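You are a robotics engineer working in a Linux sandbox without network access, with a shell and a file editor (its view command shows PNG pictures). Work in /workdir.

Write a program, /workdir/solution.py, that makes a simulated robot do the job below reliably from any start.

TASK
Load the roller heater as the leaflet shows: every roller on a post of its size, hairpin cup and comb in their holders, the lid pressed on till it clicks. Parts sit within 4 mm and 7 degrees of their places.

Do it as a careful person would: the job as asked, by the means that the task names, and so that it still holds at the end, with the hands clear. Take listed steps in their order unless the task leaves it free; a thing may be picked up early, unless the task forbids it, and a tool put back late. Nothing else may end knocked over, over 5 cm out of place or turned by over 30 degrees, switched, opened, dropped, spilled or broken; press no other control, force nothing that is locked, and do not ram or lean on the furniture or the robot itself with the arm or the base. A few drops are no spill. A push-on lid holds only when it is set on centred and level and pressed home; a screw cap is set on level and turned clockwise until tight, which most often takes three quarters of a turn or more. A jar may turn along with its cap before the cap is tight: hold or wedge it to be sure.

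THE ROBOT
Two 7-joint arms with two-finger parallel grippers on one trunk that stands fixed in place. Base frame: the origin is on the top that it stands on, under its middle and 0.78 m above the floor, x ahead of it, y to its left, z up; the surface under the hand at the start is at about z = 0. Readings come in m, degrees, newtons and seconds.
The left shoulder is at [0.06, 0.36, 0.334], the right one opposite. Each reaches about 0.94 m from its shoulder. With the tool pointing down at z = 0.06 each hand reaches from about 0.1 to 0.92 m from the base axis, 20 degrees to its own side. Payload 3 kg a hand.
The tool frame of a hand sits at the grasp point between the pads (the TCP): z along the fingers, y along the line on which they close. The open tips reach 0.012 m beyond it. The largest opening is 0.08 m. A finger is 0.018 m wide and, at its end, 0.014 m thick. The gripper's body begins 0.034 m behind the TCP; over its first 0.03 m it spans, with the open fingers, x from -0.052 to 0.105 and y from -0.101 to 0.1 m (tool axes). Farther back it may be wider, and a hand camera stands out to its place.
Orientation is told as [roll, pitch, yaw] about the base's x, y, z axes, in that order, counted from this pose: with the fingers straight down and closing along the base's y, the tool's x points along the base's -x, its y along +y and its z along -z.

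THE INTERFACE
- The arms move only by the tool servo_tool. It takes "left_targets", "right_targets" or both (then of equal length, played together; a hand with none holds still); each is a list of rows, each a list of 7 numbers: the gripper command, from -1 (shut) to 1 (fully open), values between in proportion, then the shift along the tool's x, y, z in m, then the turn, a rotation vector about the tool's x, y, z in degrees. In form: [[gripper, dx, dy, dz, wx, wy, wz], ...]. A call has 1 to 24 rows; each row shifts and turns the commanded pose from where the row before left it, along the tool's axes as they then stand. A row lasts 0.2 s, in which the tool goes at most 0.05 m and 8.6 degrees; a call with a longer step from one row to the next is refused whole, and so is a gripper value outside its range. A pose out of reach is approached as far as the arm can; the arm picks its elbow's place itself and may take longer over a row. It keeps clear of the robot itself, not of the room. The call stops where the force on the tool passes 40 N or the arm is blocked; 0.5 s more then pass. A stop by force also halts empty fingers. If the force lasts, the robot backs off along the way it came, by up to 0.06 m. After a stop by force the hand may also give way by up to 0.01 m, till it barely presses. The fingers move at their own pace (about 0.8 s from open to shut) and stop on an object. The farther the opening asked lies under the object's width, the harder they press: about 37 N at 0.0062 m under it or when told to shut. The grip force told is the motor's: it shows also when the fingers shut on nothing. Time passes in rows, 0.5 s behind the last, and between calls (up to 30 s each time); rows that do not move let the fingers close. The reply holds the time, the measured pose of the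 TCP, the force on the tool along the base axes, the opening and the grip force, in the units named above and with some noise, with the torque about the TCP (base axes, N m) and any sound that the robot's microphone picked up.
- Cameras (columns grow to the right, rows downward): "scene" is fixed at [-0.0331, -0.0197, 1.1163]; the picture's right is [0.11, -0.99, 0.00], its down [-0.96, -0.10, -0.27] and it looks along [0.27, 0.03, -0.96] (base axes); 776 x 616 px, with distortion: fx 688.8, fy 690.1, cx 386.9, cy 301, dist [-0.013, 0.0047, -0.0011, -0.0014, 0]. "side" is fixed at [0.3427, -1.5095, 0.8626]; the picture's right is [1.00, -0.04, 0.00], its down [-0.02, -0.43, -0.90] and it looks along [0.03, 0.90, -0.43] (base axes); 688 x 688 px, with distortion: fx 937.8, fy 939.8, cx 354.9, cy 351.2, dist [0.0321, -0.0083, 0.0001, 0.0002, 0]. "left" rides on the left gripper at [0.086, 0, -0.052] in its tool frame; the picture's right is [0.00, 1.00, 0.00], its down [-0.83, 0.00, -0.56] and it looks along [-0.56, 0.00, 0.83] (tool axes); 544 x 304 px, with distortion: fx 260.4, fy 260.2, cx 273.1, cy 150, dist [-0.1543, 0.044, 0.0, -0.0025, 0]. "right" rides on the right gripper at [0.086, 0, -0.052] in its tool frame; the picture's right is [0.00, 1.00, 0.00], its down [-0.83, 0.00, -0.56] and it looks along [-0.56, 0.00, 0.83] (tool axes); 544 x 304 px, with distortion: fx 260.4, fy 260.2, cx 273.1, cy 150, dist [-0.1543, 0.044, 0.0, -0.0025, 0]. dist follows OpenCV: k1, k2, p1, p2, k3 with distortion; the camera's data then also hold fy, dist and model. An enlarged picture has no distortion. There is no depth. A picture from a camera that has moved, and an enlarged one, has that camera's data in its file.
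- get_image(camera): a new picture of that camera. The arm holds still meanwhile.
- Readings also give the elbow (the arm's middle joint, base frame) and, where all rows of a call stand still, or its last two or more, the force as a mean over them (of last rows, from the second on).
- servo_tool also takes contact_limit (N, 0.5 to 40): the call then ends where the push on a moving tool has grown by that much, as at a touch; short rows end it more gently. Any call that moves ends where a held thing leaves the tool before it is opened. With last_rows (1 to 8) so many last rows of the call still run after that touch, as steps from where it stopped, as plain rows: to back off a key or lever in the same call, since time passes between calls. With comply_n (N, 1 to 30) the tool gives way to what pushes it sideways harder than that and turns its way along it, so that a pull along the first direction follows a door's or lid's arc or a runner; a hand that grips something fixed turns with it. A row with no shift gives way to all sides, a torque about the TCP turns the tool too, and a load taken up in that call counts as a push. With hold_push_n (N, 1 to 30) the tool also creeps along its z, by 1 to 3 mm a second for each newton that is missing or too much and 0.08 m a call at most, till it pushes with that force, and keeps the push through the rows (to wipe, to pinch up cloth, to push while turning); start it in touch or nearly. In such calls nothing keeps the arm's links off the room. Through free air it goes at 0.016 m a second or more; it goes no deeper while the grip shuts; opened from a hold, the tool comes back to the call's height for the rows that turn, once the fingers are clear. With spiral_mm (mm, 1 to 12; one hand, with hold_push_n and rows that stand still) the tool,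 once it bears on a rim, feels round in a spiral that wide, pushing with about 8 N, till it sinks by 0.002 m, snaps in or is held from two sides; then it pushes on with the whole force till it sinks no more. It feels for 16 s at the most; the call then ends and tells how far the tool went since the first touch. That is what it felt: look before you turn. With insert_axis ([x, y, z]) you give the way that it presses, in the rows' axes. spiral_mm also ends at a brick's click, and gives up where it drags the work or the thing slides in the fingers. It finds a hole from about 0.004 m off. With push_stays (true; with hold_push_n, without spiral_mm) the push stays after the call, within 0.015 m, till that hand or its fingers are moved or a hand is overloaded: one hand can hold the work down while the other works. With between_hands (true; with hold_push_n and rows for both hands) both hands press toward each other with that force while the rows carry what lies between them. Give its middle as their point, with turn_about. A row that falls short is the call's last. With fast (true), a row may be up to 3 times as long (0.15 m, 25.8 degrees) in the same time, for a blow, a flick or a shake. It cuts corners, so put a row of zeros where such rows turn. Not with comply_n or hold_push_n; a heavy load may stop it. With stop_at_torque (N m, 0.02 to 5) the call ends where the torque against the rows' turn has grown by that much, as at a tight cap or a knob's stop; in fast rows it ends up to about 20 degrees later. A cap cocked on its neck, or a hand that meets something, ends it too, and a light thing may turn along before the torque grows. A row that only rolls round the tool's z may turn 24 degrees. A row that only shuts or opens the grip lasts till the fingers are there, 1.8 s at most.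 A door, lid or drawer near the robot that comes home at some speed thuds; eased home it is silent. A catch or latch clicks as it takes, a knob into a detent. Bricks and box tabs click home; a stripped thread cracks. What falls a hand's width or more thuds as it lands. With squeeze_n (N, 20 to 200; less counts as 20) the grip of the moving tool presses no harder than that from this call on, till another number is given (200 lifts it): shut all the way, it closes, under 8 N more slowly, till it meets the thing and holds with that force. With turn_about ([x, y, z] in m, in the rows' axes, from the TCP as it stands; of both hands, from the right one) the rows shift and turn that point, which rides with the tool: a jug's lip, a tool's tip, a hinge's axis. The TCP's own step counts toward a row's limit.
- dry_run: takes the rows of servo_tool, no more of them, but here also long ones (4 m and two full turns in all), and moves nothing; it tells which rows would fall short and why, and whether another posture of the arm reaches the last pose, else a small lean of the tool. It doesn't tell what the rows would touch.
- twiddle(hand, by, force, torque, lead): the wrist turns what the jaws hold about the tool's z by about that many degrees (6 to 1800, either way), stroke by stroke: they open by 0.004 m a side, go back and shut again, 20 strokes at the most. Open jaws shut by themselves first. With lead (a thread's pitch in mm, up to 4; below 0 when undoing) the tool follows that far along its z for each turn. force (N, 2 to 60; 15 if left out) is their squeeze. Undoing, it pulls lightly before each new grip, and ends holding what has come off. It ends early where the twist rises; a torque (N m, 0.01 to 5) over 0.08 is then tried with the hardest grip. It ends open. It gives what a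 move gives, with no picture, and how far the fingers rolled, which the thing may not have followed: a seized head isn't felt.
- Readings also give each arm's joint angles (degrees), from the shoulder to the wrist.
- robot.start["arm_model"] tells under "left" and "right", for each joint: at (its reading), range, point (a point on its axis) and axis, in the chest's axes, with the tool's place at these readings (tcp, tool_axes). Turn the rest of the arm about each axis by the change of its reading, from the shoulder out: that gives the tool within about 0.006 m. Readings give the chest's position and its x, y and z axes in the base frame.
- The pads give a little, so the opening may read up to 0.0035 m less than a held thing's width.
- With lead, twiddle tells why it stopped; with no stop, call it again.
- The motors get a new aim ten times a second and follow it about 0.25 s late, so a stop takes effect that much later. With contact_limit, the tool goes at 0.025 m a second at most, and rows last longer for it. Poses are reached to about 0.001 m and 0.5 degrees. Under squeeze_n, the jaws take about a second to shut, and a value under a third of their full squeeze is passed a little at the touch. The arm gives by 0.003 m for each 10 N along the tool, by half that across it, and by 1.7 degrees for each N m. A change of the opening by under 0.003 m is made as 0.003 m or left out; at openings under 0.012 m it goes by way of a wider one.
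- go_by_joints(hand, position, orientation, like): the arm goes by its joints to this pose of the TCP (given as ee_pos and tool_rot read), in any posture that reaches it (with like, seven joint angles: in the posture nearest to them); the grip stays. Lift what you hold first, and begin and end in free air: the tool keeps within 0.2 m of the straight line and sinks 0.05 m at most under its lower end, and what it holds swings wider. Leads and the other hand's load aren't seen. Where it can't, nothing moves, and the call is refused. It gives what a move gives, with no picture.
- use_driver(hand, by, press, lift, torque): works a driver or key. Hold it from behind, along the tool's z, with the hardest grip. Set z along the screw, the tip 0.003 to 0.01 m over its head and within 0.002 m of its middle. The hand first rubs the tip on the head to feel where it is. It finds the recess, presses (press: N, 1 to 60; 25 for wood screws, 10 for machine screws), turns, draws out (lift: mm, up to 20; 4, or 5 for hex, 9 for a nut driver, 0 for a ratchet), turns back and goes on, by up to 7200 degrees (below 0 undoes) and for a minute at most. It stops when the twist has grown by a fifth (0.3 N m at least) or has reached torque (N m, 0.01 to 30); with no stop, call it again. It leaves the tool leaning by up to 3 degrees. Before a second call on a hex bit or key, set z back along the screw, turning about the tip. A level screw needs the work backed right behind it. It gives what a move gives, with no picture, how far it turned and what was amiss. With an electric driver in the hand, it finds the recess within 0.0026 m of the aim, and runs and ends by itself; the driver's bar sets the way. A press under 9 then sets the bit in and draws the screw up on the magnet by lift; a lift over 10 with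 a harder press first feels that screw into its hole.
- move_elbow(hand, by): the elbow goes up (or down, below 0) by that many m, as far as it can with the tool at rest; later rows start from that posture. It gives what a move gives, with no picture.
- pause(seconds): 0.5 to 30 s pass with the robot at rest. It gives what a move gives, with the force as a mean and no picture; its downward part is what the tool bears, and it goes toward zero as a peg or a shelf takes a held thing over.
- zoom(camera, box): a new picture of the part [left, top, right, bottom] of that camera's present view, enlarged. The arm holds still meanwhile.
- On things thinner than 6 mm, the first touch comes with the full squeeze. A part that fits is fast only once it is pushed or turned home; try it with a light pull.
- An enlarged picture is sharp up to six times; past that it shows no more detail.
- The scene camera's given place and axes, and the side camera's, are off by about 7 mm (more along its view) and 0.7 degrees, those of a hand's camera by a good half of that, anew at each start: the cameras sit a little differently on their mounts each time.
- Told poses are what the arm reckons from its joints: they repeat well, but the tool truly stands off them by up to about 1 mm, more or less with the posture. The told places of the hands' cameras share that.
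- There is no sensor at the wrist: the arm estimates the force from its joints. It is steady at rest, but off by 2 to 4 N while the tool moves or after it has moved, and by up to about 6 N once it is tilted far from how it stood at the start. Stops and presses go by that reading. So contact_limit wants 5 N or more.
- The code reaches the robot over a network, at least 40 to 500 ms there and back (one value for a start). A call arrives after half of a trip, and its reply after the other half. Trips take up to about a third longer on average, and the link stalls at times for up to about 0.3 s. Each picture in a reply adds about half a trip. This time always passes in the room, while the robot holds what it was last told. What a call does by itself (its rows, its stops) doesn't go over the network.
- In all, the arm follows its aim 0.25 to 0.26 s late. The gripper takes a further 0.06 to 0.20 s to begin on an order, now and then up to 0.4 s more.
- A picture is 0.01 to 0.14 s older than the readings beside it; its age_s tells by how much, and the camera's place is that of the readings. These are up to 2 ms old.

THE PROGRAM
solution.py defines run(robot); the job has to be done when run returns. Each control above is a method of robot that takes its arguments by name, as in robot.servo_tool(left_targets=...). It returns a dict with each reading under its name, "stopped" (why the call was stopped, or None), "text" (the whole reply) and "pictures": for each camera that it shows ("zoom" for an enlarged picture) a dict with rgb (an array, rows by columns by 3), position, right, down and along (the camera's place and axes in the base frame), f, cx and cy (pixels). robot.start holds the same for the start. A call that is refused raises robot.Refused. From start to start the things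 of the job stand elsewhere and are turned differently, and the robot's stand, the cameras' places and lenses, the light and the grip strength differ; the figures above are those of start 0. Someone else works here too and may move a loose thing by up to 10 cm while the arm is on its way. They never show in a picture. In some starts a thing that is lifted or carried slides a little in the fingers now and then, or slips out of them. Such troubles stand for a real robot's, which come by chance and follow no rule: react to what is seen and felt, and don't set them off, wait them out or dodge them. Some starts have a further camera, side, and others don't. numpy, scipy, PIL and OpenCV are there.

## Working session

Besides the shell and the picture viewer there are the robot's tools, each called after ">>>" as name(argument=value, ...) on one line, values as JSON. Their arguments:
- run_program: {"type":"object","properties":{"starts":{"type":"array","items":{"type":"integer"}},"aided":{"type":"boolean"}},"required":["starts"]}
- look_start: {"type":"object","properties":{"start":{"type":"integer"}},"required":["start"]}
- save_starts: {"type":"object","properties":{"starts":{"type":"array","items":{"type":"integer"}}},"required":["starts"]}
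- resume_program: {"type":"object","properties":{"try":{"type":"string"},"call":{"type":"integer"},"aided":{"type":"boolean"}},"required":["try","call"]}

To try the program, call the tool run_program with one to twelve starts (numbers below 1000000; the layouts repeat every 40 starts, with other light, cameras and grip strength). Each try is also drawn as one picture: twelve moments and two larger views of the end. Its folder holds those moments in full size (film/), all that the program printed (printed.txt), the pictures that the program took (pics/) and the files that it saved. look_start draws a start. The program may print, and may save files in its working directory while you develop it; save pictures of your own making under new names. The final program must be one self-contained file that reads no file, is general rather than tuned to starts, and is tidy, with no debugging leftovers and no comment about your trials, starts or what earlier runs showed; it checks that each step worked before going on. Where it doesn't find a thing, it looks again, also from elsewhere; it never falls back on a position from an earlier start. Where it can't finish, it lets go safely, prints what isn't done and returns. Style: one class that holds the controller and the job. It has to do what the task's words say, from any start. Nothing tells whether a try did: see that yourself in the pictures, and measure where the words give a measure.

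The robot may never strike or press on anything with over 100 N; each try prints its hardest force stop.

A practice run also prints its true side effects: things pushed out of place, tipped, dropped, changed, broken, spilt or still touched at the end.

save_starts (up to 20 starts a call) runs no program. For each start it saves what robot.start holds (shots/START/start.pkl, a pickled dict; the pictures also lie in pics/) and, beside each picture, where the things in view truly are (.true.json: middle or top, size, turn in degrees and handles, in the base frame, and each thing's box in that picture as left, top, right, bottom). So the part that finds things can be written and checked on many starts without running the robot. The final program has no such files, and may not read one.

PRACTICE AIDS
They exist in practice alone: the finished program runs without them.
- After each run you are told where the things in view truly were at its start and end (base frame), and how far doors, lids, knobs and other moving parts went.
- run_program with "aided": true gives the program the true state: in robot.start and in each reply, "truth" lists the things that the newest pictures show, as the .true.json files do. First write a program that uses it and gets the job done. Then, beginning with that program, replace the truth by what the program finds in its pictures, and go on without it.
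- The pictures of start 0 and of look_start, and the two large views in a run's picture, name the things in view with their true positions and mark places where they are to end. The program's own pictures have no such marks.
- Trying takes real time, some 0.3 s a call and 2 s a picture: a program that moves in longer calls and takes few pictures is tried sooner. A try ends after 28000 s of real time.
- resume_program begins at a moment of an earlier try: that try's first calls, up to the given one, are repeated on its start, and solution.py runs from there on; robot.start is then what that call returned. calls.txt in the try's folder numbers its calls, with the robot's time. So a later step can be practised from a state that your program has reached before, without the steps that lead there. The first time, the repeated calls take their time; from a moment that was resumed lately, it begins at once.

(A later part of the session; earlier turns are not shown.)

View /workdir/tmp/m0.png

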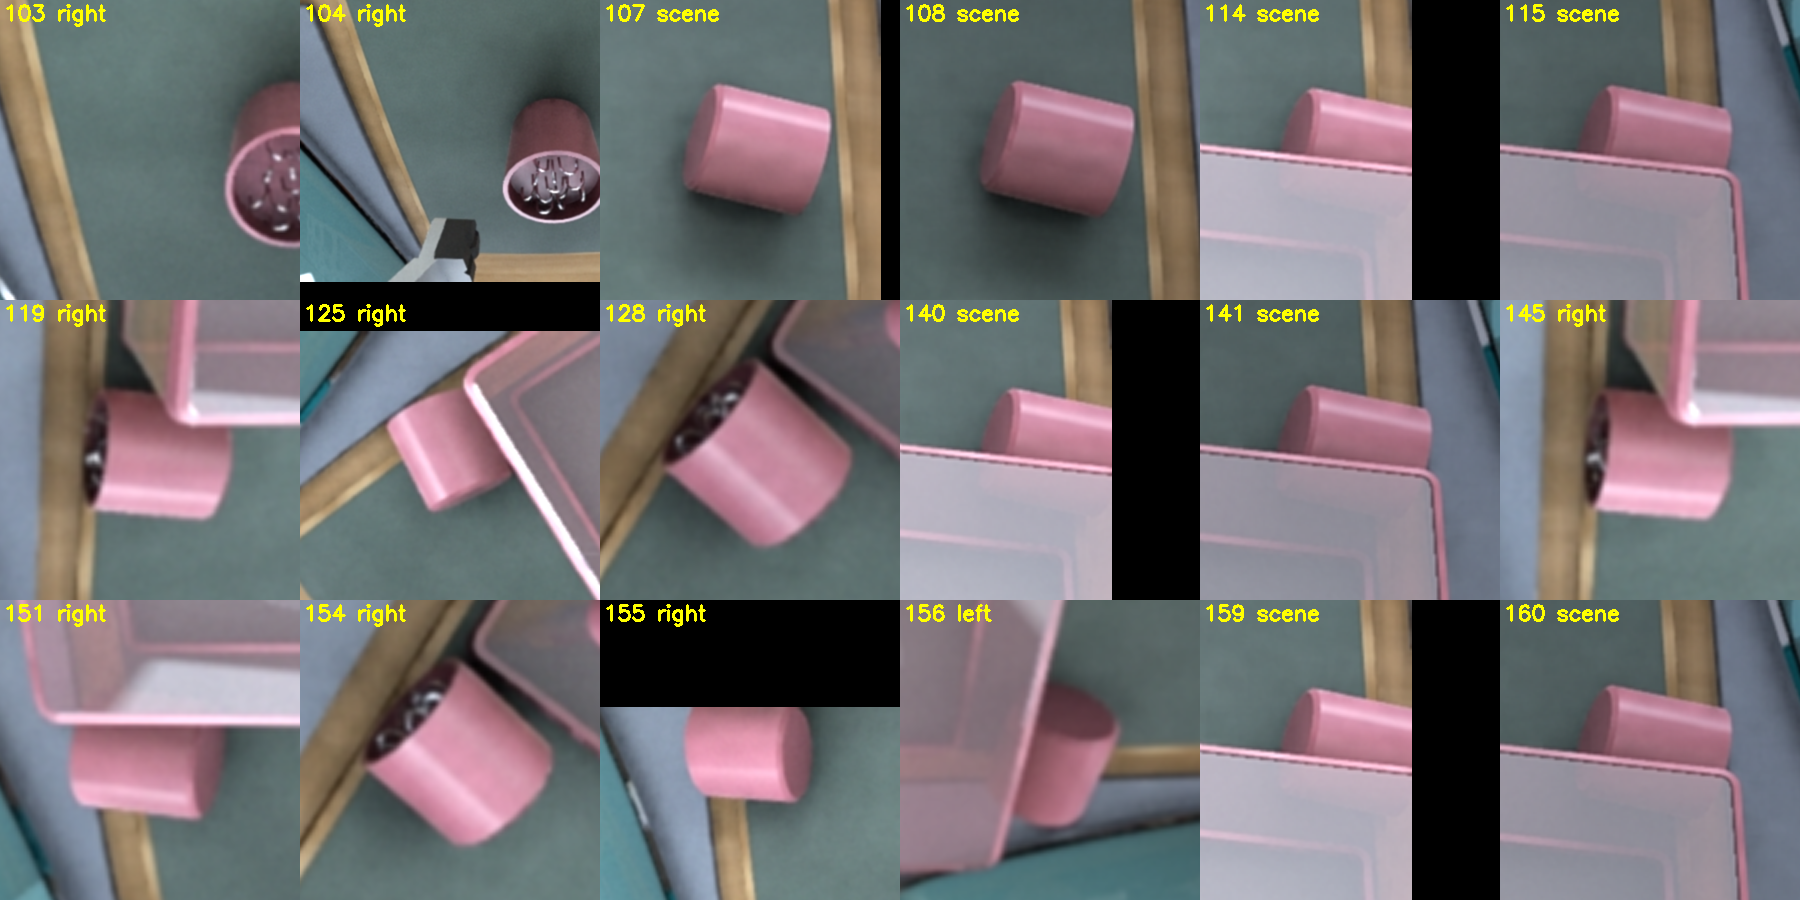

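```bash
cd /workdir; wc -l src/*.py; cat src/a_head.py src/b_vision.py
```

```text
  406 src/a_head.py
  217 src/b_vision.py
  294 src/c_motion.py
  169 src/d_plan.py
  331 src/e_sight.py
  226 src/f_job.py
 1643 total
"""Load the roller heater: rollers on their posts, cup and comb in their holders, lid pressed on."""
from contextlib import suppress
from itertools import product
from types import SimpleNamespace

import cv2
import numpy as np
from numpy.linalg import inv, norm
from scipy.ndimage import gaussian_filter1d, uniform_filter
from scipy.sparse.csgraph import dijkstra
from scipy.spatial.distance import cdist
from scipy.spatial.transform import Rotation

HANDS = ("right", "left")
OTHER = {"right": "left", "left": "right"}
X, Y, Z = np.eye(3)
DOWN = np.diag([-1.0, 1.0, -1.0, 1.0])
PARKS = np.radians([[heading, -25, 0, 115, 0, 90, -35] for heading in (-35, -80, -125, 0)])
PARK = PARKS[0]
READY = np.radians([20, -15, 0, 140, 0, 50, -10])
LENS, GAZE = np.array([0.086, 0, -0.052]), np.array([-0.5, 0, 0.866])
NATURAL = np.radians([[-60, -50, -55, 0, -90, -180, -180], [110, 70, 55, 180, 90, 180, 180]])
EFFORT = np.array([0.3, 0.3, 0.7, 0.1, 0.9, 0.2, 0.3])
MAST = np.array([(0, 0, 0.03, 0.055), (0.055, 0, 0.1, 0.03), (0, 0, 0.1, 0.035)]
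                + [(0.03 - 0.3 * z, 0, z, 0.03) for z in np.arange(0.14, 0.7, 0.04)])

# Sizes in m. A thing's frame sits in the middle of its body, with z toward its top.
HALF = {
    "large": np.array([0.020, 0.020, 0.031]),
    "medium": np.array([0.016, 0.016, 0.031]),
    "small": np.array([0.0125, 0.0125, 0.031]),
    "cup": np.array([0.0225, 0.0225, 0.023]),
    "comb": np.array([0.0025, 0.060, 0.020]),
    "lid": np.array([0.083, 0.131, 0.0425]),
}
ROLLERS = ("large", "medium", "small")
FLAT = ("comb", "lid")
SQUEEZE = {"cup": 25}
RELEASE = {"cup": (0, 0.005), "comb": (0, 0.003, 0.006), "lid": (0,)}
# Heights over its seat at which a part enters it, and under which it is surely in; the default is for rollers.
ENTRY = {"cup": (0.012, 0.007), "lid": (0.075, 0.016)}
# Where a part is tried when it catches on its seat's rim, in steps of its play there.
PLAY = {"cup": 0.0022}
SIDESTEPS = 0.001 * np.array([(0, 0), (1, 0), (-1, 0), (0, 7), (0, -7), (2, 0), (-2, 0), (3, 0), (-3, 0)])
FEELING = np.array([(0, 0), (0, 1), (0, -1), (1, 0), (-1, 0), (0, 2), (0, -2),
                    (1, 1), (-1, -1), (1, -1), (-1, 1), (0, 3), (0, -3)])
# Turns about a lying roller's axis and heights over that axis at which it may be taken.
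ROLLS = ((0, 0.001), (0, 0.006), (12, 0.004), (-12, 0.004), (12, 0.009), (-12, 0.009))
HANDLE = np.array([0.007, 0.030, 0.010])
CARRY_HEIGHT = 0.128
TIME_LIMIT = 2000
PASSING_COST, DETOUR_COST, EASY = 3, 6, 7.5
MAT, MAT_TOP, MAT_RIM = np.array([0.161, 0.440]), 0.009, 0.002

# The heater's frame sits in the middle of its foot, with x toward the large posts.
BASE = np.array([0.110, 0.140, 0.034])
DECK_AT, DECK = np.array([0.022, 0.0]), np.array([0.0785, 0.1265, 0.041])
POST_TOP, RING_TOP, SLOT_TOP = 0.085, 0.053, 0.048
POST_RADIUS = {"large": 0.012, "medium": 0.009, "small": 0.0063}
SEATS = {
    "large": [(0.072, y, 0.041) for y in (0.093, 0.031, -0.031, -0.093)],
    "medium": [(0.018, y, 0.041) for y in (0.093, 0.036, -0.021)],
    "small": [(-0.033, y, 0.041) for y in (0.093, 0.036, -0.021)],
    "cup": [(-0.008, -0.086, 0.041)],
    "comb": [(-0.086, 0.045, 0.034)],
    "lid": [(0.022, 0.0, 0.034)],
}


class Setback(Exception):
    """A step did not go as planned; the job looks again and starts that step anew."""


# ---------------------------------------------------------------- geometry

def turn(axis, angle):
    """Rotation matrices about a unit axis, for one angle or an array of them."""
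    k = np.cross(np.eye(3), axis)
    angle = np.asarray(angle, float)[..., None, None]
    return np.eye(3) + np.sin(angle) * k + (1 - np.cos(angle)) * (k @ k)


def apply(rot, vec):
    return (rot @ vec[..., None])[..., 0]


def back(rot):
    return rot.swapaxes(-1, -2)


def dot(a, b):
    return (a * b).sum(-1)


def unit(vec):
    return vec / (norm(vec, axis=-1, keepdims=True) + 1e-12)


def pose(place, rot=np.eye(3)):
    out = np.eye(4)
    out[:3, :3], out[:3, 3] = rot, place
    return out


def spun(degrees, axis=Z):
    return pose(np.zeros(3), turn(axis, np.radians(degrees)))


def moved(frame, shift):
    return pose(shift) @ frame


def place_points(frame, points):
    return np.asarray(points) @ back(frame[..., :3, :3]) + frame[..., None, :3, 3]


def rotvec(rot):
    return Rotation.from_matrix(rot).as_rotvec()


def apart(a, b):
    """Distance in m and angle in degrees between two frames."""
    return norm(a[:3, 3] - b[:3, 3]), np.degrees(norm(rotvec(a[:3, :3].T @ b[:3, :3])))


def between(a, b, part):
    rot = a[:3, :3] @ Rotation.from_rotvec(part * rotvec(a[:3, :3].T @ b[:3, :3])).as_matrix()
    return pose(a[:3, 3] + part * (b[:3, 3] - a[:3, 3]), rot)


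def along_axis(place, axis):
    """A frame with z along the axis and y level."""
    side = unit(np.cross(Z, axis)) if abs(axis[2]) < 0.999 else Y
    side = unit(side - axis * (side @ axis))
    return pose(place, np.column_stack([np.cross(side, axis), side, axis]))


def gap(centres, radii, solids):
    """Least distance from each set of spheres to the solids (frame, half sizes, whether round)."""
    least = np.full(centres.shape[:-2], 1.0)
    for frame, half, is_round in solids:
        d = np.abs((centres - frame[:3, 3]) @ frame[:3, :3])
        if is_round:
            d[..., 0], d[..., 1] = np.hypot(d[..., 0], d[..., 1]), -1.0
        d -= half
        out = np.maximum(d, 0)
        least = np.minimum(least, (np.sqrt(dot(out, out)) + np.minimum(d.max(-1), 0) - radii).min(-1))
    return least


def tightness(room):
    """The cost of passing things so closely."""
    return 250 * np.maximum(0, 0.012 - room) + 700 * np.maximum(0, 0.005 - room)


def sphere_gap(centres, radii, others, other_radii):
    d = cdist(centres.reshape(-1, 3), others) - other_radii
    return (d.min(1).reshape(centres.shape[:-1]) - radii).min(-1)


def hand_spheres(opening):
    """The gripper with its camera and fingers as spheres (x, y, z, radius) in the tool's frame."""
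    body = [(x, y, -0.045, 0.010) for x in (-0.01, 0.01) for y in np.linspace(-0.091, 0.091, 14)]
    body += [(0, y, -0.076, 0.028) for y in np.linspace(-0.074, 0.074, 8)]
    body += [(-0.041, y, z, 0.012) for y in (-0.008, 0.008) for z in (-0.057, -0.073)]
    body += [(0.0935, 0, -0.066, 0.021), (0.066, 0, -0.075, 0.01), (0.046, 0, -0.08, 0.01)]
    body += [(x, side * y, z, radius) for x in (-0.017, 0.017) for side in (-1, 1)
             for y, z, radius in ((0.04, -0.125, 0.024), (0.072, -0.12, 0.017))]
    finger = ((0.007, 0.006), (0.008, -0.002), (0.012, -0.010), (0.018, -0.019), (0.021, -0.028))
    body += [(x, side * (opening / 2 + y), z, 0.0065) for x in (-0.004, 0.004) for side in (-1, 1) for y, z in finger]
    return np.array(body)


def thing_spheres(kind):
    half = HALF[kind]
    radius = min(half.min(), 0.02)
    steps = [np.linspace(radius - h, h - radius, int(np.ceil((h - radius) / max(radius, 0.005))) + 1) for h in half]
    return np.array([(*at, radius) for at in product(*steps)])


def placed_spheres(kind, frame):
    balls = thing_spheres(kind)
    return np.column_stack([place_points(frame, balls[:, :3]), balls[:, 3]])


def thing_solids(kind, frame):
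    solids = [(frame, HALF[kind], kind not in FLAT)]
    if kind == "lid":
        solids.append((frame @ pose(Z * (HALF[kind][2] + HANDLE[2])), HANDLE, False))
    return solids


def settled(kind, grip):
    """A thing's frame in the tool's once the jaws have squared and centred it."""
    flat = kind in FLAT
    axis = grip[:3, 0] if flat else grip[:3, 2]
    wanted = np.sign(axis[1]) * Y if flat or abs(axis[1]) > 0.7 else unit(axis * [1, 0, 1])
    return pose(grip[:3, 3] * [1, 0, 1], Rotation.align_vectors([wanted], [axis])[0].as_matrix() @ grip[:3, :3])


def block(frame, at, half_x, half_y, top, is_round=False):
    """A solid that rises from the frame's plane."""
    return frame @ pose([at[0], at[1], top / 2]), np.array([half_x, half_y, top / 2]), is_round


def heater_solids(frame):
    solids = [block(frame, (0, 0), *BASE), block(frame, DECK_AT, *DECK),
              block(frame, SEATS["cup"][0], 0.028, 0.028, RING_TOP, True),
              block(frame, SEATS["comb"][0], 0.007, 0.064, SLOT_TOP)]
    return solids + [block(frame, seat, radius, radius, POST_TOP, True)
                     for kind, radius in POST_RADIUS.items() for seat in SEATS[kind]]


# ---------------------------------------------------------------- grasps, as tool poses in a thing's frame

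def span(kind, grasp):
    """The width of a thing between the fingers."""
    if kind == "lid":
        return 2 * HANDLE[0]
    return 2 * HALF[kind][2 if abs(grasp[2, 1]) > 0.7 else 0]


def top_grasps(kind):
    """Grasps at a thing's top, each with its cost."""
    top, leans = HALF[kind][2], range(-60, 61, 12)
    if kind == "lid":
        return [(pose((top + 0.0145) * Z) @ spun(spin) @ DOWN, 0) for spin in (90, 270)]
    if kind == "comb":
        return [(pose(-top * Z) @ spun(roll, Y) @ pose([0, offset, 2 * top - 0.003]) @ spun(spin) @ DOWN @ spun(lean, Y),
                 30 * abs(offset) + abs(roll) / 5 + abs(lean) / 20)
                for offset, roll, spin, lean in product(np.linspace(-0.052, 0.052, 7), (0, 8, -8), (90, 270), leans)]
    return [(pose((top - 0.011) * Z) @ spun(spin) @ DOWN @ spun(lean, Y), abs(lean) / 15)
            for spin, lean in product(range(0, 360, 15), leans)]


def from_above(kind, frame, rise=0.001):
    """The tool straight over the middle of a lying roller, closing across it."""
    up = unit(frame[2, :3] * [1, 1, 0])
    return pose(max(rise, 0.0165 - HALF[kind][0]) * up, np.column_stack([Z, np.cross(-up, Z), -up]))


def grasps_on(kind, frame):
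    """Grasps from above on a thing as it stands or lies."""
    if frame[2, 2] > 0.7:
        return top_grasps(kind)
    if frame[2, 2] < -0.7:
        return [(spun(180, X) @ grasp, cost) for grasp, cost in top_grasps(kind)]
    return [(pose(offset * Z) @ spun(roll) @ from_above(kind, frame, rise) @ spun(lean, Y) @ spun(flip),
             abs(lean) / 40 + abs(roll) / 12 + 200 * rise)
            for offset, (roll, rise), flip, lean in product((-0.019, -0.012, 0, 0.019), ROLLS, (0, 180), range(-45, 46, 9))]


def lengthwise_grasps(kind, frame):
    """Grasps across the end faces of a lying roller, good only for setting it down elsewhere."""
    if abs(frame[2, 2]) > 0.7:
        return []
    # The pads are kept over the axis, so that they do not enter the open end.
    return [(from_above(kind, frame, 0.0075) @ spun(spin) @ spun(lean, Y), DETOUR_COST + 2.5 + abs(lean) / 40)
            for spin, lean in product((90, 270), range(-45, 46, 9))]


def viewpoint(target, distance, spin, lean):
    """A tool pose from which the hand's camera looks at the target."""
    return pose(target) @ spun(spin) @ DOWN @ spun(lean, Y) @ pose(-LENS - distance * GAZE)


def takeovers(kind, grasp):
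    """Top grasps for a second hand that stay clear of the first one's grasp, each with its cost."""
    if kind in ("cup", "lid") or abs(grasp[2, 1]) > 0.7:
        return []
    top, first, second = HALF[kind][2], hand_spheres(span(kind, grasp)), hand_spheres(2 * HALF[kind][0] + 0.016)
    places = [pose([0, y, top - 0.003]) for y in (0, 0.02, -0.02)] if kind == "comb" else [pose((top - 0.009) * Z)]
    spins = (90, 270) if kind == "comb" else range(0, 360, 30)
    tops, leans = zip(*[(place @ spun(spin) @ DOWN @ spun(lean, Y), lean)
                        for place, spin, lean in product(places, spins, (0, 12, -12))])
    room = sphere_gap(place_points(np.array(tops), second[:, :3]), second[:, 3],
                      place_points(grasp, first[:, :3]), first[:, 3])
    return [(top, 300 * max(0, 0.016 - free) + abs(lean) / 10) for top, lean, free in zip(tops, leans, room) if free > 0.005]


# ---------------------------------------------------------------- the arms

def make_arm(start, hand):
    """Joint axes of an arm in the base frame, and spheres that cover its links."""
    model, chest, origin = start["arm_model"][hand], np.array(start["chest axes"]), np.array(start["chest position"])
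    arm = SimpleNamespace(q0=np.radians(model["at"]), limits=np.radians(model["range"]),
                          points=np.array(model["point"]) @ chest + origin, axes=unit(np.array(model["axis"]) @ chest))
    arm.tool = pose(np.array(model["tcp"]) @ chest + origin,
                    Rotation.from_matrix((np.array(model["tool_axes"]) @ chest).T).as_matrix())
    shoulder, _, upper, elbow, wrist, _, flange = arm.points
    # The arms are mirror images; these three axes are made to point toward the other arm.
    a2, a4, a6 = arm.axes[1::2] * -np.sign(shoulder[1])
    ahead = arm.tool[:3, 2]
    fore = arm.axes[4] * np.sign(arm.axes[4] @ (wrist - elbow))
    flange = flange + ahead * (ahead @ (wrist - flange))
    foot = shoulder * [1, 1, 0]
    rods = [(0, foot + 0.04 * Z - 0.085 * X, foot + 0.04 * Z - 0.01 * X, 0.085), (0, foot + 0.1 * Z, shoulder, 0.06),
            (1, shoulder - 0.16 * Z, shoulder - 0.075 * a2, 0.055),
            (2, shoulder - 0.07 * a2, shoulder + 0.07 * a2, 0.06), (2, shoulder, upper, 0.06),
            (3, elbow - 0.06 * a4, elbow + 0.06 * a4, 0.06), (4, wrist - 0.384 * fore, wrist - 0.22 * fore, 0.06),
            (5, wrist - 0.2 * fore + 0.04 * a6, wrist - 0.08 * fore + 0.085 * a6, 0.042),
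            (5, wrist + 0.08 * a6, wrist, 0.05), (6, wrist, flange, 0.048),
            (6, flange - 0.04 * ahead, flange + 0.08 * ahead, 0.045)]
    balls = [(link, a + t * (b - a), radius) for link, a, b, radius in rods
             for t in np.linspace(0, 1, int(np.ceil(norm(b - a) / 0.045)) + 1)]
    arm.link, arm.centres, arm.radii = (np.array(column) for column in zip(*balls))
    return arm


def link_frames(arm, q):
    frames = [np.broadcast_to(np.eye(4), q.shape[:-1] + (4, 4))]
    for i in range(7):
        step = frames[0].copy()
        step[..., :3, :3] = turn(arm.axes[i], q[..., i] - arm.q0[i])
        step[..., :3, 3] = arm.points[i] - step[..., :3, :3] @ arm.points[i]
        frames.append(frames[-1] @ step)
    return np.stack(frames, -3)


def tool_pose(arm, q):
    return link_frames(arm, q)[..., 7, :, :] @ arm.tool


def follow(arm, q, goal):
    """The postures passed when the tool goes straight to the goal with the least joint motion."""
    begin = tool_pose(arm, q)
    distance, angle = apart(begin, goal)
    path = [q]
    for part in np.linspace(0, 1, int(max(distance / 0.02, angle / 6)) + 2)[1:]:
        aim = between(begin, goal, part)
        for _ in range(3):
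            frames = link_frames(arm, q)
            now = frames[7] @ arm.tool
            axes = apply(frames[:7, :3, :3], arm.axes)
            levers = now[:3, 3] - apply(frames[:7, :3, :3], arm.points) - frames[:7, :3, 3]
            jacobian = np.hstack([np.cross(axes, levers), axes]).T
< truncated lines 345-365 >
...dot(axis, np.cross(a, b)), dot(a, b))


def two_swings(outer, inner, a, b, sign):
    """The angles about two crossing axes that take a to b; not a number where there are none."""
    k, normal = outer @ inner, np.cross(outer, inner)
    alpha = (k * dot(inner, a) - dot(outer, b)) / (k * k - 1)
    beta = (k * dot(outer, b) - dot(inner, a)) / (k * k - 1)
    rest = (dot(a, a) - alpha ** 2 - beta ** 2 - 2 * alpha * beta * k) / (normal @ normal)
    gamma = sign * np.sqrt(np.where(rest >= 0, rest, np.nan))
    middle = alpha[..., None] * outer + beta[..., None] * inner + gamma[..., None] * normal
    return swing(outer, middle, b), swing(inner, a, middle)


def solutions(arm, goal, last):
    """All postures that put the tool at the goal with the last joint at one of these angles."""
    shoulder, _, _, elbow, wrist, _, flange = arm.points
    d7 = last - arm.q0[6]
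    rot, undo = goal[:3, :3] @ arm.tool[:3, :3].T, turn(arm.axes[6], -d7)
    wrist_rot = rot @ undo
    reach = shoulder - goal[:3, 3] - (undo @ (wrist - flange) + flange - arm.tool[:3, 3]) @ rot.T
    fore, upper = wrist - elbow, shoulder - elbow
    cosine = (fore @ fore + upper @ upper - dot(reach, reach)) / (2 * norm(fore) * norm(upper))
    bend = swing(arm.axes[3], fore, upper)
    d4 = bend - np.sign(bend) * np.arccos(np.where(np.abs(cosine) <= 1, cosine, np.nan))
    elbow_rot = turn(arm.axes[3], d4)
    found = []
    for wrist_sign, shoulder_sign in product((1, -1), repeat=2):
        d5, d6 = two_swings(arm.axes[4], arm.axes[5], apply(back(wrist_rot), reach), back(elbow_rot) @ upper - fore,
                            wrist_sign)
        whole = wrist_rot @ back(elbow_rot @ turn(arm.axes[4], d5) @ turn(arm.axes[5], d6))
        d1, d2 = two_swings(arm.axes[0], arm.axes[1], np.tile(arm.axes[2], (len(d7), 1)), whole @ arm.axes[2],
                            shoulder_sign)
        rest = back(turn(arm.axes[0], d1) @ turn(arm.axes[1], d2)) @ whole
        found.append(np.column_stack([d1, d2, swing(arm.axes[2], arm.axes[1], rest @ arm.axes[1]), d4, d5, d6, d7]))
    middle = arm.limits.mean(1)
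    q = (np.vstack(found) + arm.q0 - middle + np.pi) % (2 * np.pi) - np.pi + middle
    return q[np.isfinite(q).all(1)]


def postures(arm, goal):
    """Natural postures that put the tool at the goal."""
    q = solutions(arm, goal, np.linspace(arm.limits[6, 0] + 0.12, arm.limits[6, 1] - 0.12, 64))
    # With the upper arm nearly upright they lie close together, and a finer sampling is needed.
    slant = np.abs(q[:, 1]) + (np.abs(q[:, 4]) > NATURAL[1, 4])
    if slant.min(initial=1) < 0.1:
        q = np.vstack([q, solutions(arm, goal, q[slant.argmin(), 6] + np.linspace(-0.06, 0.06, 40))])
    return q[(limit_room(arm, q) > 0.05) & ((q > NATURAL[0]) & (q < NATURAL[1])).all(1)]


# ---------------------------------------------------------------- what things look like

# Each colour has a mix of red, green and blue in which it stands out, a range of hues and a least saturation.
COLOURS = {
    "pink": ((0.5, -1, 0.5), (25, 50), 0.33),
    "purple": ((0.3, -1, 0.7), (54, 92), 0.33),
    "teal": ((-1, 0.6, 0.4), (160, 192), 0.45),
    "rose": ((0.75, -1, 0.25), (0, 36), 0.2),
    "trim": ((0.5, -0.9, 0.15), (0, 36), 0.2),
    "red": ((1, -0.7, -0.3), (-25, 25), 0.3),
    "brown": ((2, -2.35, 0.25), (-46, -5), 0.22),
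    "green": ((-1, 0.6, 0.4), (130, 230), 0.05),
    "white": ((0.15, 0.15, 0.15), (-90, 270), 0.0),
}
MOUNT_SPREAD = np.repeat([[0.004, 0.008], [0.008, 0.013]], 3, axis=1)
# How far a thing may differ from where it is expected, along and about the three axes (m and radians).
LEVEL = np.array([0.02, 0.02, 1e-4, 1e-4, 1e-4, 0.1])
ON_GROUND = np.array([0.01, 0.01, 0.001, 1e-4, 1e-4, 0.1])
ROLLED = np.array([0.01, 0.01, 0.003, 0.05, 0.05, 0.2])
LEANING = np.array([0.01, 0.01, 0.005, 0.15, 0.15, 0.2])
IN_SLOT = np.array([3e-4, 0.005, 3e-4, 0.003, 1e-4, 0.003])
IN_FINGERS = np.array([0.004, 5e-4, 0.004, 0.005, 0.1, 0.005])
FOUND, SEEN = 0.6, 0.4
STILL_SEATED = {"cup": 0.36, "comb": 0.36}
HEATER, PAD = SimpleNamespace(kind="heater"), SimpleNamespace(kind="mat")
# Distance, spin and lean of the views of the heater that fit a hand camera's mount.
SIDES = ((0.32, 0, 0), (0.24, 70, -15), (0.3, 180, 15), (0.22, -70, 15), (0.26, 180, -20))
SOLID, BAND, FACE = (0, 0, 0), (0.35, 2, 2), (2, 2, 0.25)


def prism(colour, at, half, corner, low, high, limits=SOLID, hole=False, footless=False):
    """An upright piece with rounded corners.

    Its side, bottom and top show the colour when they face the eye by more than their limits."""
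    half = np.broadcast_to(half, 2)
    count = 4 * int(np.clip(corner / 0.002, 1, 6))
    angles = (np.arange(count) + 0.5) * 2 * np.pi / count
    normals = np.column_stack([np.cos(angles), np.sin(angles)])
    rim = np.sign(normals) * (half - corner) + corner * normals
    for normal in np.array([[1, 0], [0, 1], [-1, 0], [0, -1]]):
        length = np.abs(normal[::-1]) @ half - corner
        steps = np.linspace(-length, length, int(np.ceil(np.sqrt(length / 0.0005))) + 2)[1:-1]
        rim = np.vstack([rim, normal * half + steps[:, None] * normal[::-1]])
        normals = np.vstack([normals, np.tile(normal, (len(steps), 1))])
    rim, normals = (np.pad(flat, ((0, 0), (0, 1))) for flat in (rim + at[:2], -normals if hole else normals))
    return SimpleNamespace(colour=colour, middle=np.array([*at[:2], high]), rim=rim, normals=normals, low=low, high=high,
                           limits=limits, footless=footless, tall=high - low > 0.03)


def roller_look(colour, disc, barrel):
    return [prism(colour, (0, 0), disc, disc, 0.0313, 0.0313, FACE),
            prism(colour, (0, 0), barrel, barrel, -0.025, 0.0255, BAND)]


LOOKS = {
    "large": roller_look("pink", 0.0137, 0.0188),
    "medium": roller_look("purple", 0.0109, 0.0148),
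    "small": roller_look("teal", 0.0083, 0.0112),
    "cup": [prism("rose", (0, 0), 0.0224, 0.0224, -0.021, 0.0228)],
    "comb": [prism("brown", (0, 0), (0.0023, 0.0597), 0.001, -0.005, 0.019, (0.1, 0, 0), footless=True)],
    "lid": [prism("rose", (0, 0), (0.007, 0.0305), 0.005, 0.038, 0.057),
            prism("rose", (0, 0), (0.0825, 0.131), 0.008, -0.0415, 0.0355)],
    "heater": [prism("red", (-0.086, -0.107), 0.0059, 0.0059, 0.0344, 0.0344, FACE),
               prism("white", (0, 0), BASE[:2], 0.015, 0.008, 0.0315),
               prism("trim", SEATS["comb"][0], (0.0063, 0.064), 0.001, 0.0345, SLOT_TOP),
               prism("trim", SEATS["cup"][0], 0.0273, 0.0273, 0.0415, RING_TOP),
               prism("trim", SEATS["cup"][0], 0.0242, 0.0242, 0.0415, 0.0517, hole=True)],
    "mat": [prism("green", (0, 0), MAT - 0.004, 0.001, 0, 0, FACE)],
}


def contour(kind, frames, eye):
    """Where the colours of a thing end as seen from the eye: points, outward directions, which of them show, pieces."""
    eye = apply(back(frames[..., :3, :3]), eye - frames[..., :3, 3])[..., None, :]
    edges = []
    for index, piece in enumerate(LOOKS[kind]):
        for height, cap, limit in ((piece.low, -Z, piece.limits[1]), (piece.high, Z, piece.limits[2]))[piece.footless:]:
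            points = piece.rim + height * Z
            sight = unit(eye - points)
            side = dot(sight, piece.normals) > piece.limits[0]
            edges.append((points, np.cross(Z, piece.normals), np.where(side[..., None], cap, piece.normals),
                          side != (sight @ cap > limit), index))
        if piece.tall:
            ray, inward = (piece.rim - eye) * [1, 1, 0], piece.middle - eye
            bearing = np.cross(inward, ray)[..., 2] / (dot(inward, ray) + 1e-12)
            ends = np.repeat(np.stack([bearing.argmin(-1), bearing.argmax(-1)], -1), 5, -1)
            points = piece.rim[ends] + np.tile(np.linspace(piece.low, piece.high, 7)[1:-1], 2)[:, None] * Z
            beside = (dot(ray, piece.normals) < 0).any(-1, keepdims=True) & (np.abs(unit(eye - points)[..., 2]) < 0.92)
            edges.append((points, Z, piece.rim[ends] - piece.middle * [1, 1, 0], beside, index))
    points, tangents, outward = (np.concatenate([np.broadcast_to(edge[k], edge[3].shape + (3,)) for edge in edges], -2)
                                 for k in range(3))
    across = unit(np.cross(tangents, eye - points))
    across *= np.sign(dot(across, outward))[..., None]
    return (place_points(frames, points), across @ back(frames[..., :3, :3]), np.concatenate([e[3] for e in edges], -1),
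            np.concatenate([np.full(edge[3].shape[-1], edge[4]) for edge in edges]))


def strength(rgb, kind, pieces):
    """How strongly colours show those of a thing's pieces. The comb's is cut off, so that lighter wood drops out."""
    mixed = dot(rgb, np.array([COLOURS[piece.colour][0] for piece in LOOKS[kind]])[pieces])
    return np.maximum(mixed - np.maximum(rgb.mean(-1) - 75, 0) / 2, 0) if kind == "comb" else mixed


def has_colour(rgb, colour, share=1.0):
    _, (first, last), least = COLOURS[colour]
    red, green, blue = np.moveaxis(np.log(rgb + 6), -1, 0)
    hue = np.degrees(np.arctan2(blue - green, red - green))
    return ((hue - first) % 360 <= last - first) & (np.hypot(red - green, blue - green) >= share * least)


def tint(rgb, colour):
    return rgb @ COLOURS[colour][0] / (rgb.mean(-1) + 15)


def pixels(view, points):
    """Where points lie in a picture."""
    local = (points - view.frame[:3, 3]) @ view.frame[:3, :3]
    x, y = (local[..., k] / np.maximum(local[..., 2], 1e-3) for k in (0, 1))
    k1, k2, p1, p2, k3 = view.dist
    r2 = np.minimum(x * x + y * y, 3)
    gain = 1 + r2 * (k1 + r2 * (k2 + r2 * k3))
    x, y = np.clip(x, -3, 3), np.clip(y, -3, 3)
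    bent = [x * gain + 2 * p1 * x * y + p2 * (r2 + 2 * x * x), y * gain + p1 * (r2 + 2 * y * y) + 2 * p2 * x * y]
    return np.stack(bent, -1) * view.focus + view.centre


def colours_at(view, points):
    """The picture's colours at points, and whether these lie inside it."""
    spots = pixels(view, points).astype(np.float32)
    rgb = cv2.remap(view.rgb, spots.reshape(len(spots), -1, 2), None, cv2.INTER_LINEAR, borderMode=cv2.BORDER_REPLICATE)
    inside = ((spots > 1) & (spots < np.array(view.rgb.shape[1::-1]) - 2)).all(-1)
    return rgb.reshape(points.shape) / view.white, inside


def hidden(eye, points, balls):
    """Which points lie behind one of the spheres."""
    rays, centres = points - eye, balls[:, :3] - eye
    depth = unit(rays) @ centres.T
    return ((dot(centres, centres) - depth ** 2 < balls[:, 3] ** 2) & (depth > balls[:, 3] + 0.01)
            & (depth < norm(rays, axis=1)[:, None])).any(1)


def edge_marks(view, kind, frames, offset):
    """For each contour point of a thing at these frames: how well the picture bears it out, and the colour within."""
    points, across, shown, pieces = contour(kind, frames, view.frame[:3, 3])
    offset = np.maximum(offset, 1.2 * norm(points - view.frame[:3, 3], axis=-1, keepdims=True) / view.focus[0])
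    (inner, inside), (outer, _) = (colours_at(view, points + sign * offset * across) for sign in (-1, 1))
    contrast = (strength(inner, kind, pieces) - strength(outer, kind, pieces)) / ((inner + outer).mean(-1) / 2 + 15)
    return SimpleNamespace(points=points, shown=shown, inside=inside, pieces=pieces, inner=inner,
                           marks=np.clip(contrast / 0.08 - 0.5, 0, 1))


def edge_matches(view, kind, frame, reach, balls):
    """Contour points of a thing, each with the plane through the eye in which the picture shows that edge."""
    eye, step = view.frame[:3, 3], 0.00035
    points, across, shown, pieces = contour(kind, frame, eye)
    offsets = step * np.arange(-int(reach / step) - 6, int(reach / step) + 7)
    rgb, inside = colours_at(view, points[:, None] + offsets[:, None] * across[:, None])
    blur = max(2.0, 0.7 * norm(frame[:3, 3] - eye) / view.focus[0] / step)
    drop = -2.5 * blur * gaussian_filter1d(strength(rgb, kind, pieces[:, None]), blur, order=1, mode="nearest")
    contrast = drop / (gaussian_filter1d(rgb.mean(-1), 2 * blur, mode="nearest") + 15)
    peaks = (drop > np.roll(drop, 1, 1)) & (drop >= np.roll(drop, -1, 1)) & (np.abs(offsets) <= reach) & inside
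    merit = peaks * (contrast > 0.06) * np.minimum(contrast, 0.3) * (1 - 0.6 * np.abs(offsets) / reach)
    good = np.flatnonzero(shown & (merit.max(1) > 0) & ~hidden(eye, points, balls))
    k = merit[good].argmax(1)
    before, at, after = (drop[good, k + i] for i in (-1, 0, 1))
    found = offsets[k] + step * (after - before) / (2 * (2 * at - before - after))
    ray = unit(points[good] + found[:, None] * across[good] - eye)
    return points[good], unit(across[good] - ray * dot(ray, across[good])[:, None]), pieces[good]


def rests(kind, leaning):
    """The ways in which a thing may stand, lie or lean: frames over a ground spot, and the height of its colour there."""
    first = LOOKS[kind][0].middle
    if kind == "heater":
        return [([spun(angle) @ pose(first * [-1, -1, 0]) for angle in range(0, 360, 3)], first[2])]
    radius, _, height = HALF[kind]
    if leaning:
        middles = [(tilt, height * np.cos(tilt) + radius * np.sin(tilt)) for tilt in np.radians([25, 45, 65])]
        return [([spun(angle) @ pose(middle * Z, turn(Y, tilt)) for angle in range(0, 360, 15)], middle)
                for tilt, middle in middles]
    ways = [([spun(angle) @ pose(height * Z) for angle in (range(0, 180, 3) if kind in FLAT else [0])], height + first[2])]
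    if kind in ROLLERS:
        ways.append(([spun(angle) @ pose(radius * Z) @ spun(90, Y) for angle in range(0, 180, 10)], 2 * radius))
    return ways


def likely_frames(view, kind, ground, count, leaning=False):
    """The frames over a grid of ground spots at which a picture most likely shows a thing of this kind."""
    piece, found = LOOKS[kind][0], []
    window = int(np.clip(np.ptp(piece.rim[:, 0]) / 0.003, 1, 15)) | 1
    for frames, height in rests(kind, leaning):
        rgb, inside = colours_at(view, ground + height * Z)
        mask = (has_colour(rgb, piece.colour) & inside).astype(float)
        near, far = uniform_filter(mask, window), uniform_filter(mask, 3 * window + 4)
        seeds = ground[near > 0.35][np.argsort((far - near)[near > 0.35])[:min(1500, 24000 // len(frames))]]
        if not len(seeds):
            continue
        scores = []
        for frame in frames:
            placed = np.tile(frame, (len(seeds), 1, 1))
            placed[:, :3, 3] += seeds
            edge = edge_marks(view, kind, placed, 0.005 if kind in ("lid", "heater") else 0.0025)
            scores.append((edge.marks * edge.shown * edge.inside).sum(1) / np.maximum(edge.shown.sum(1), 1))
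        best, turns = np.max(scores, 0), np.argmax(scores, 0)
        for _ in range(count):
            i = best.argmax()
            if best[i] > 0.25:
                found.append(moved(frames[turns[i]], seeds[i]))
                best[norm(seeds - seeds[i], axis=1) < 0.012] = 0
    return found


def nudge(change):
    return pose(change[:3], Rotation.from_rotvec(change[3:]).as_matrix())
```

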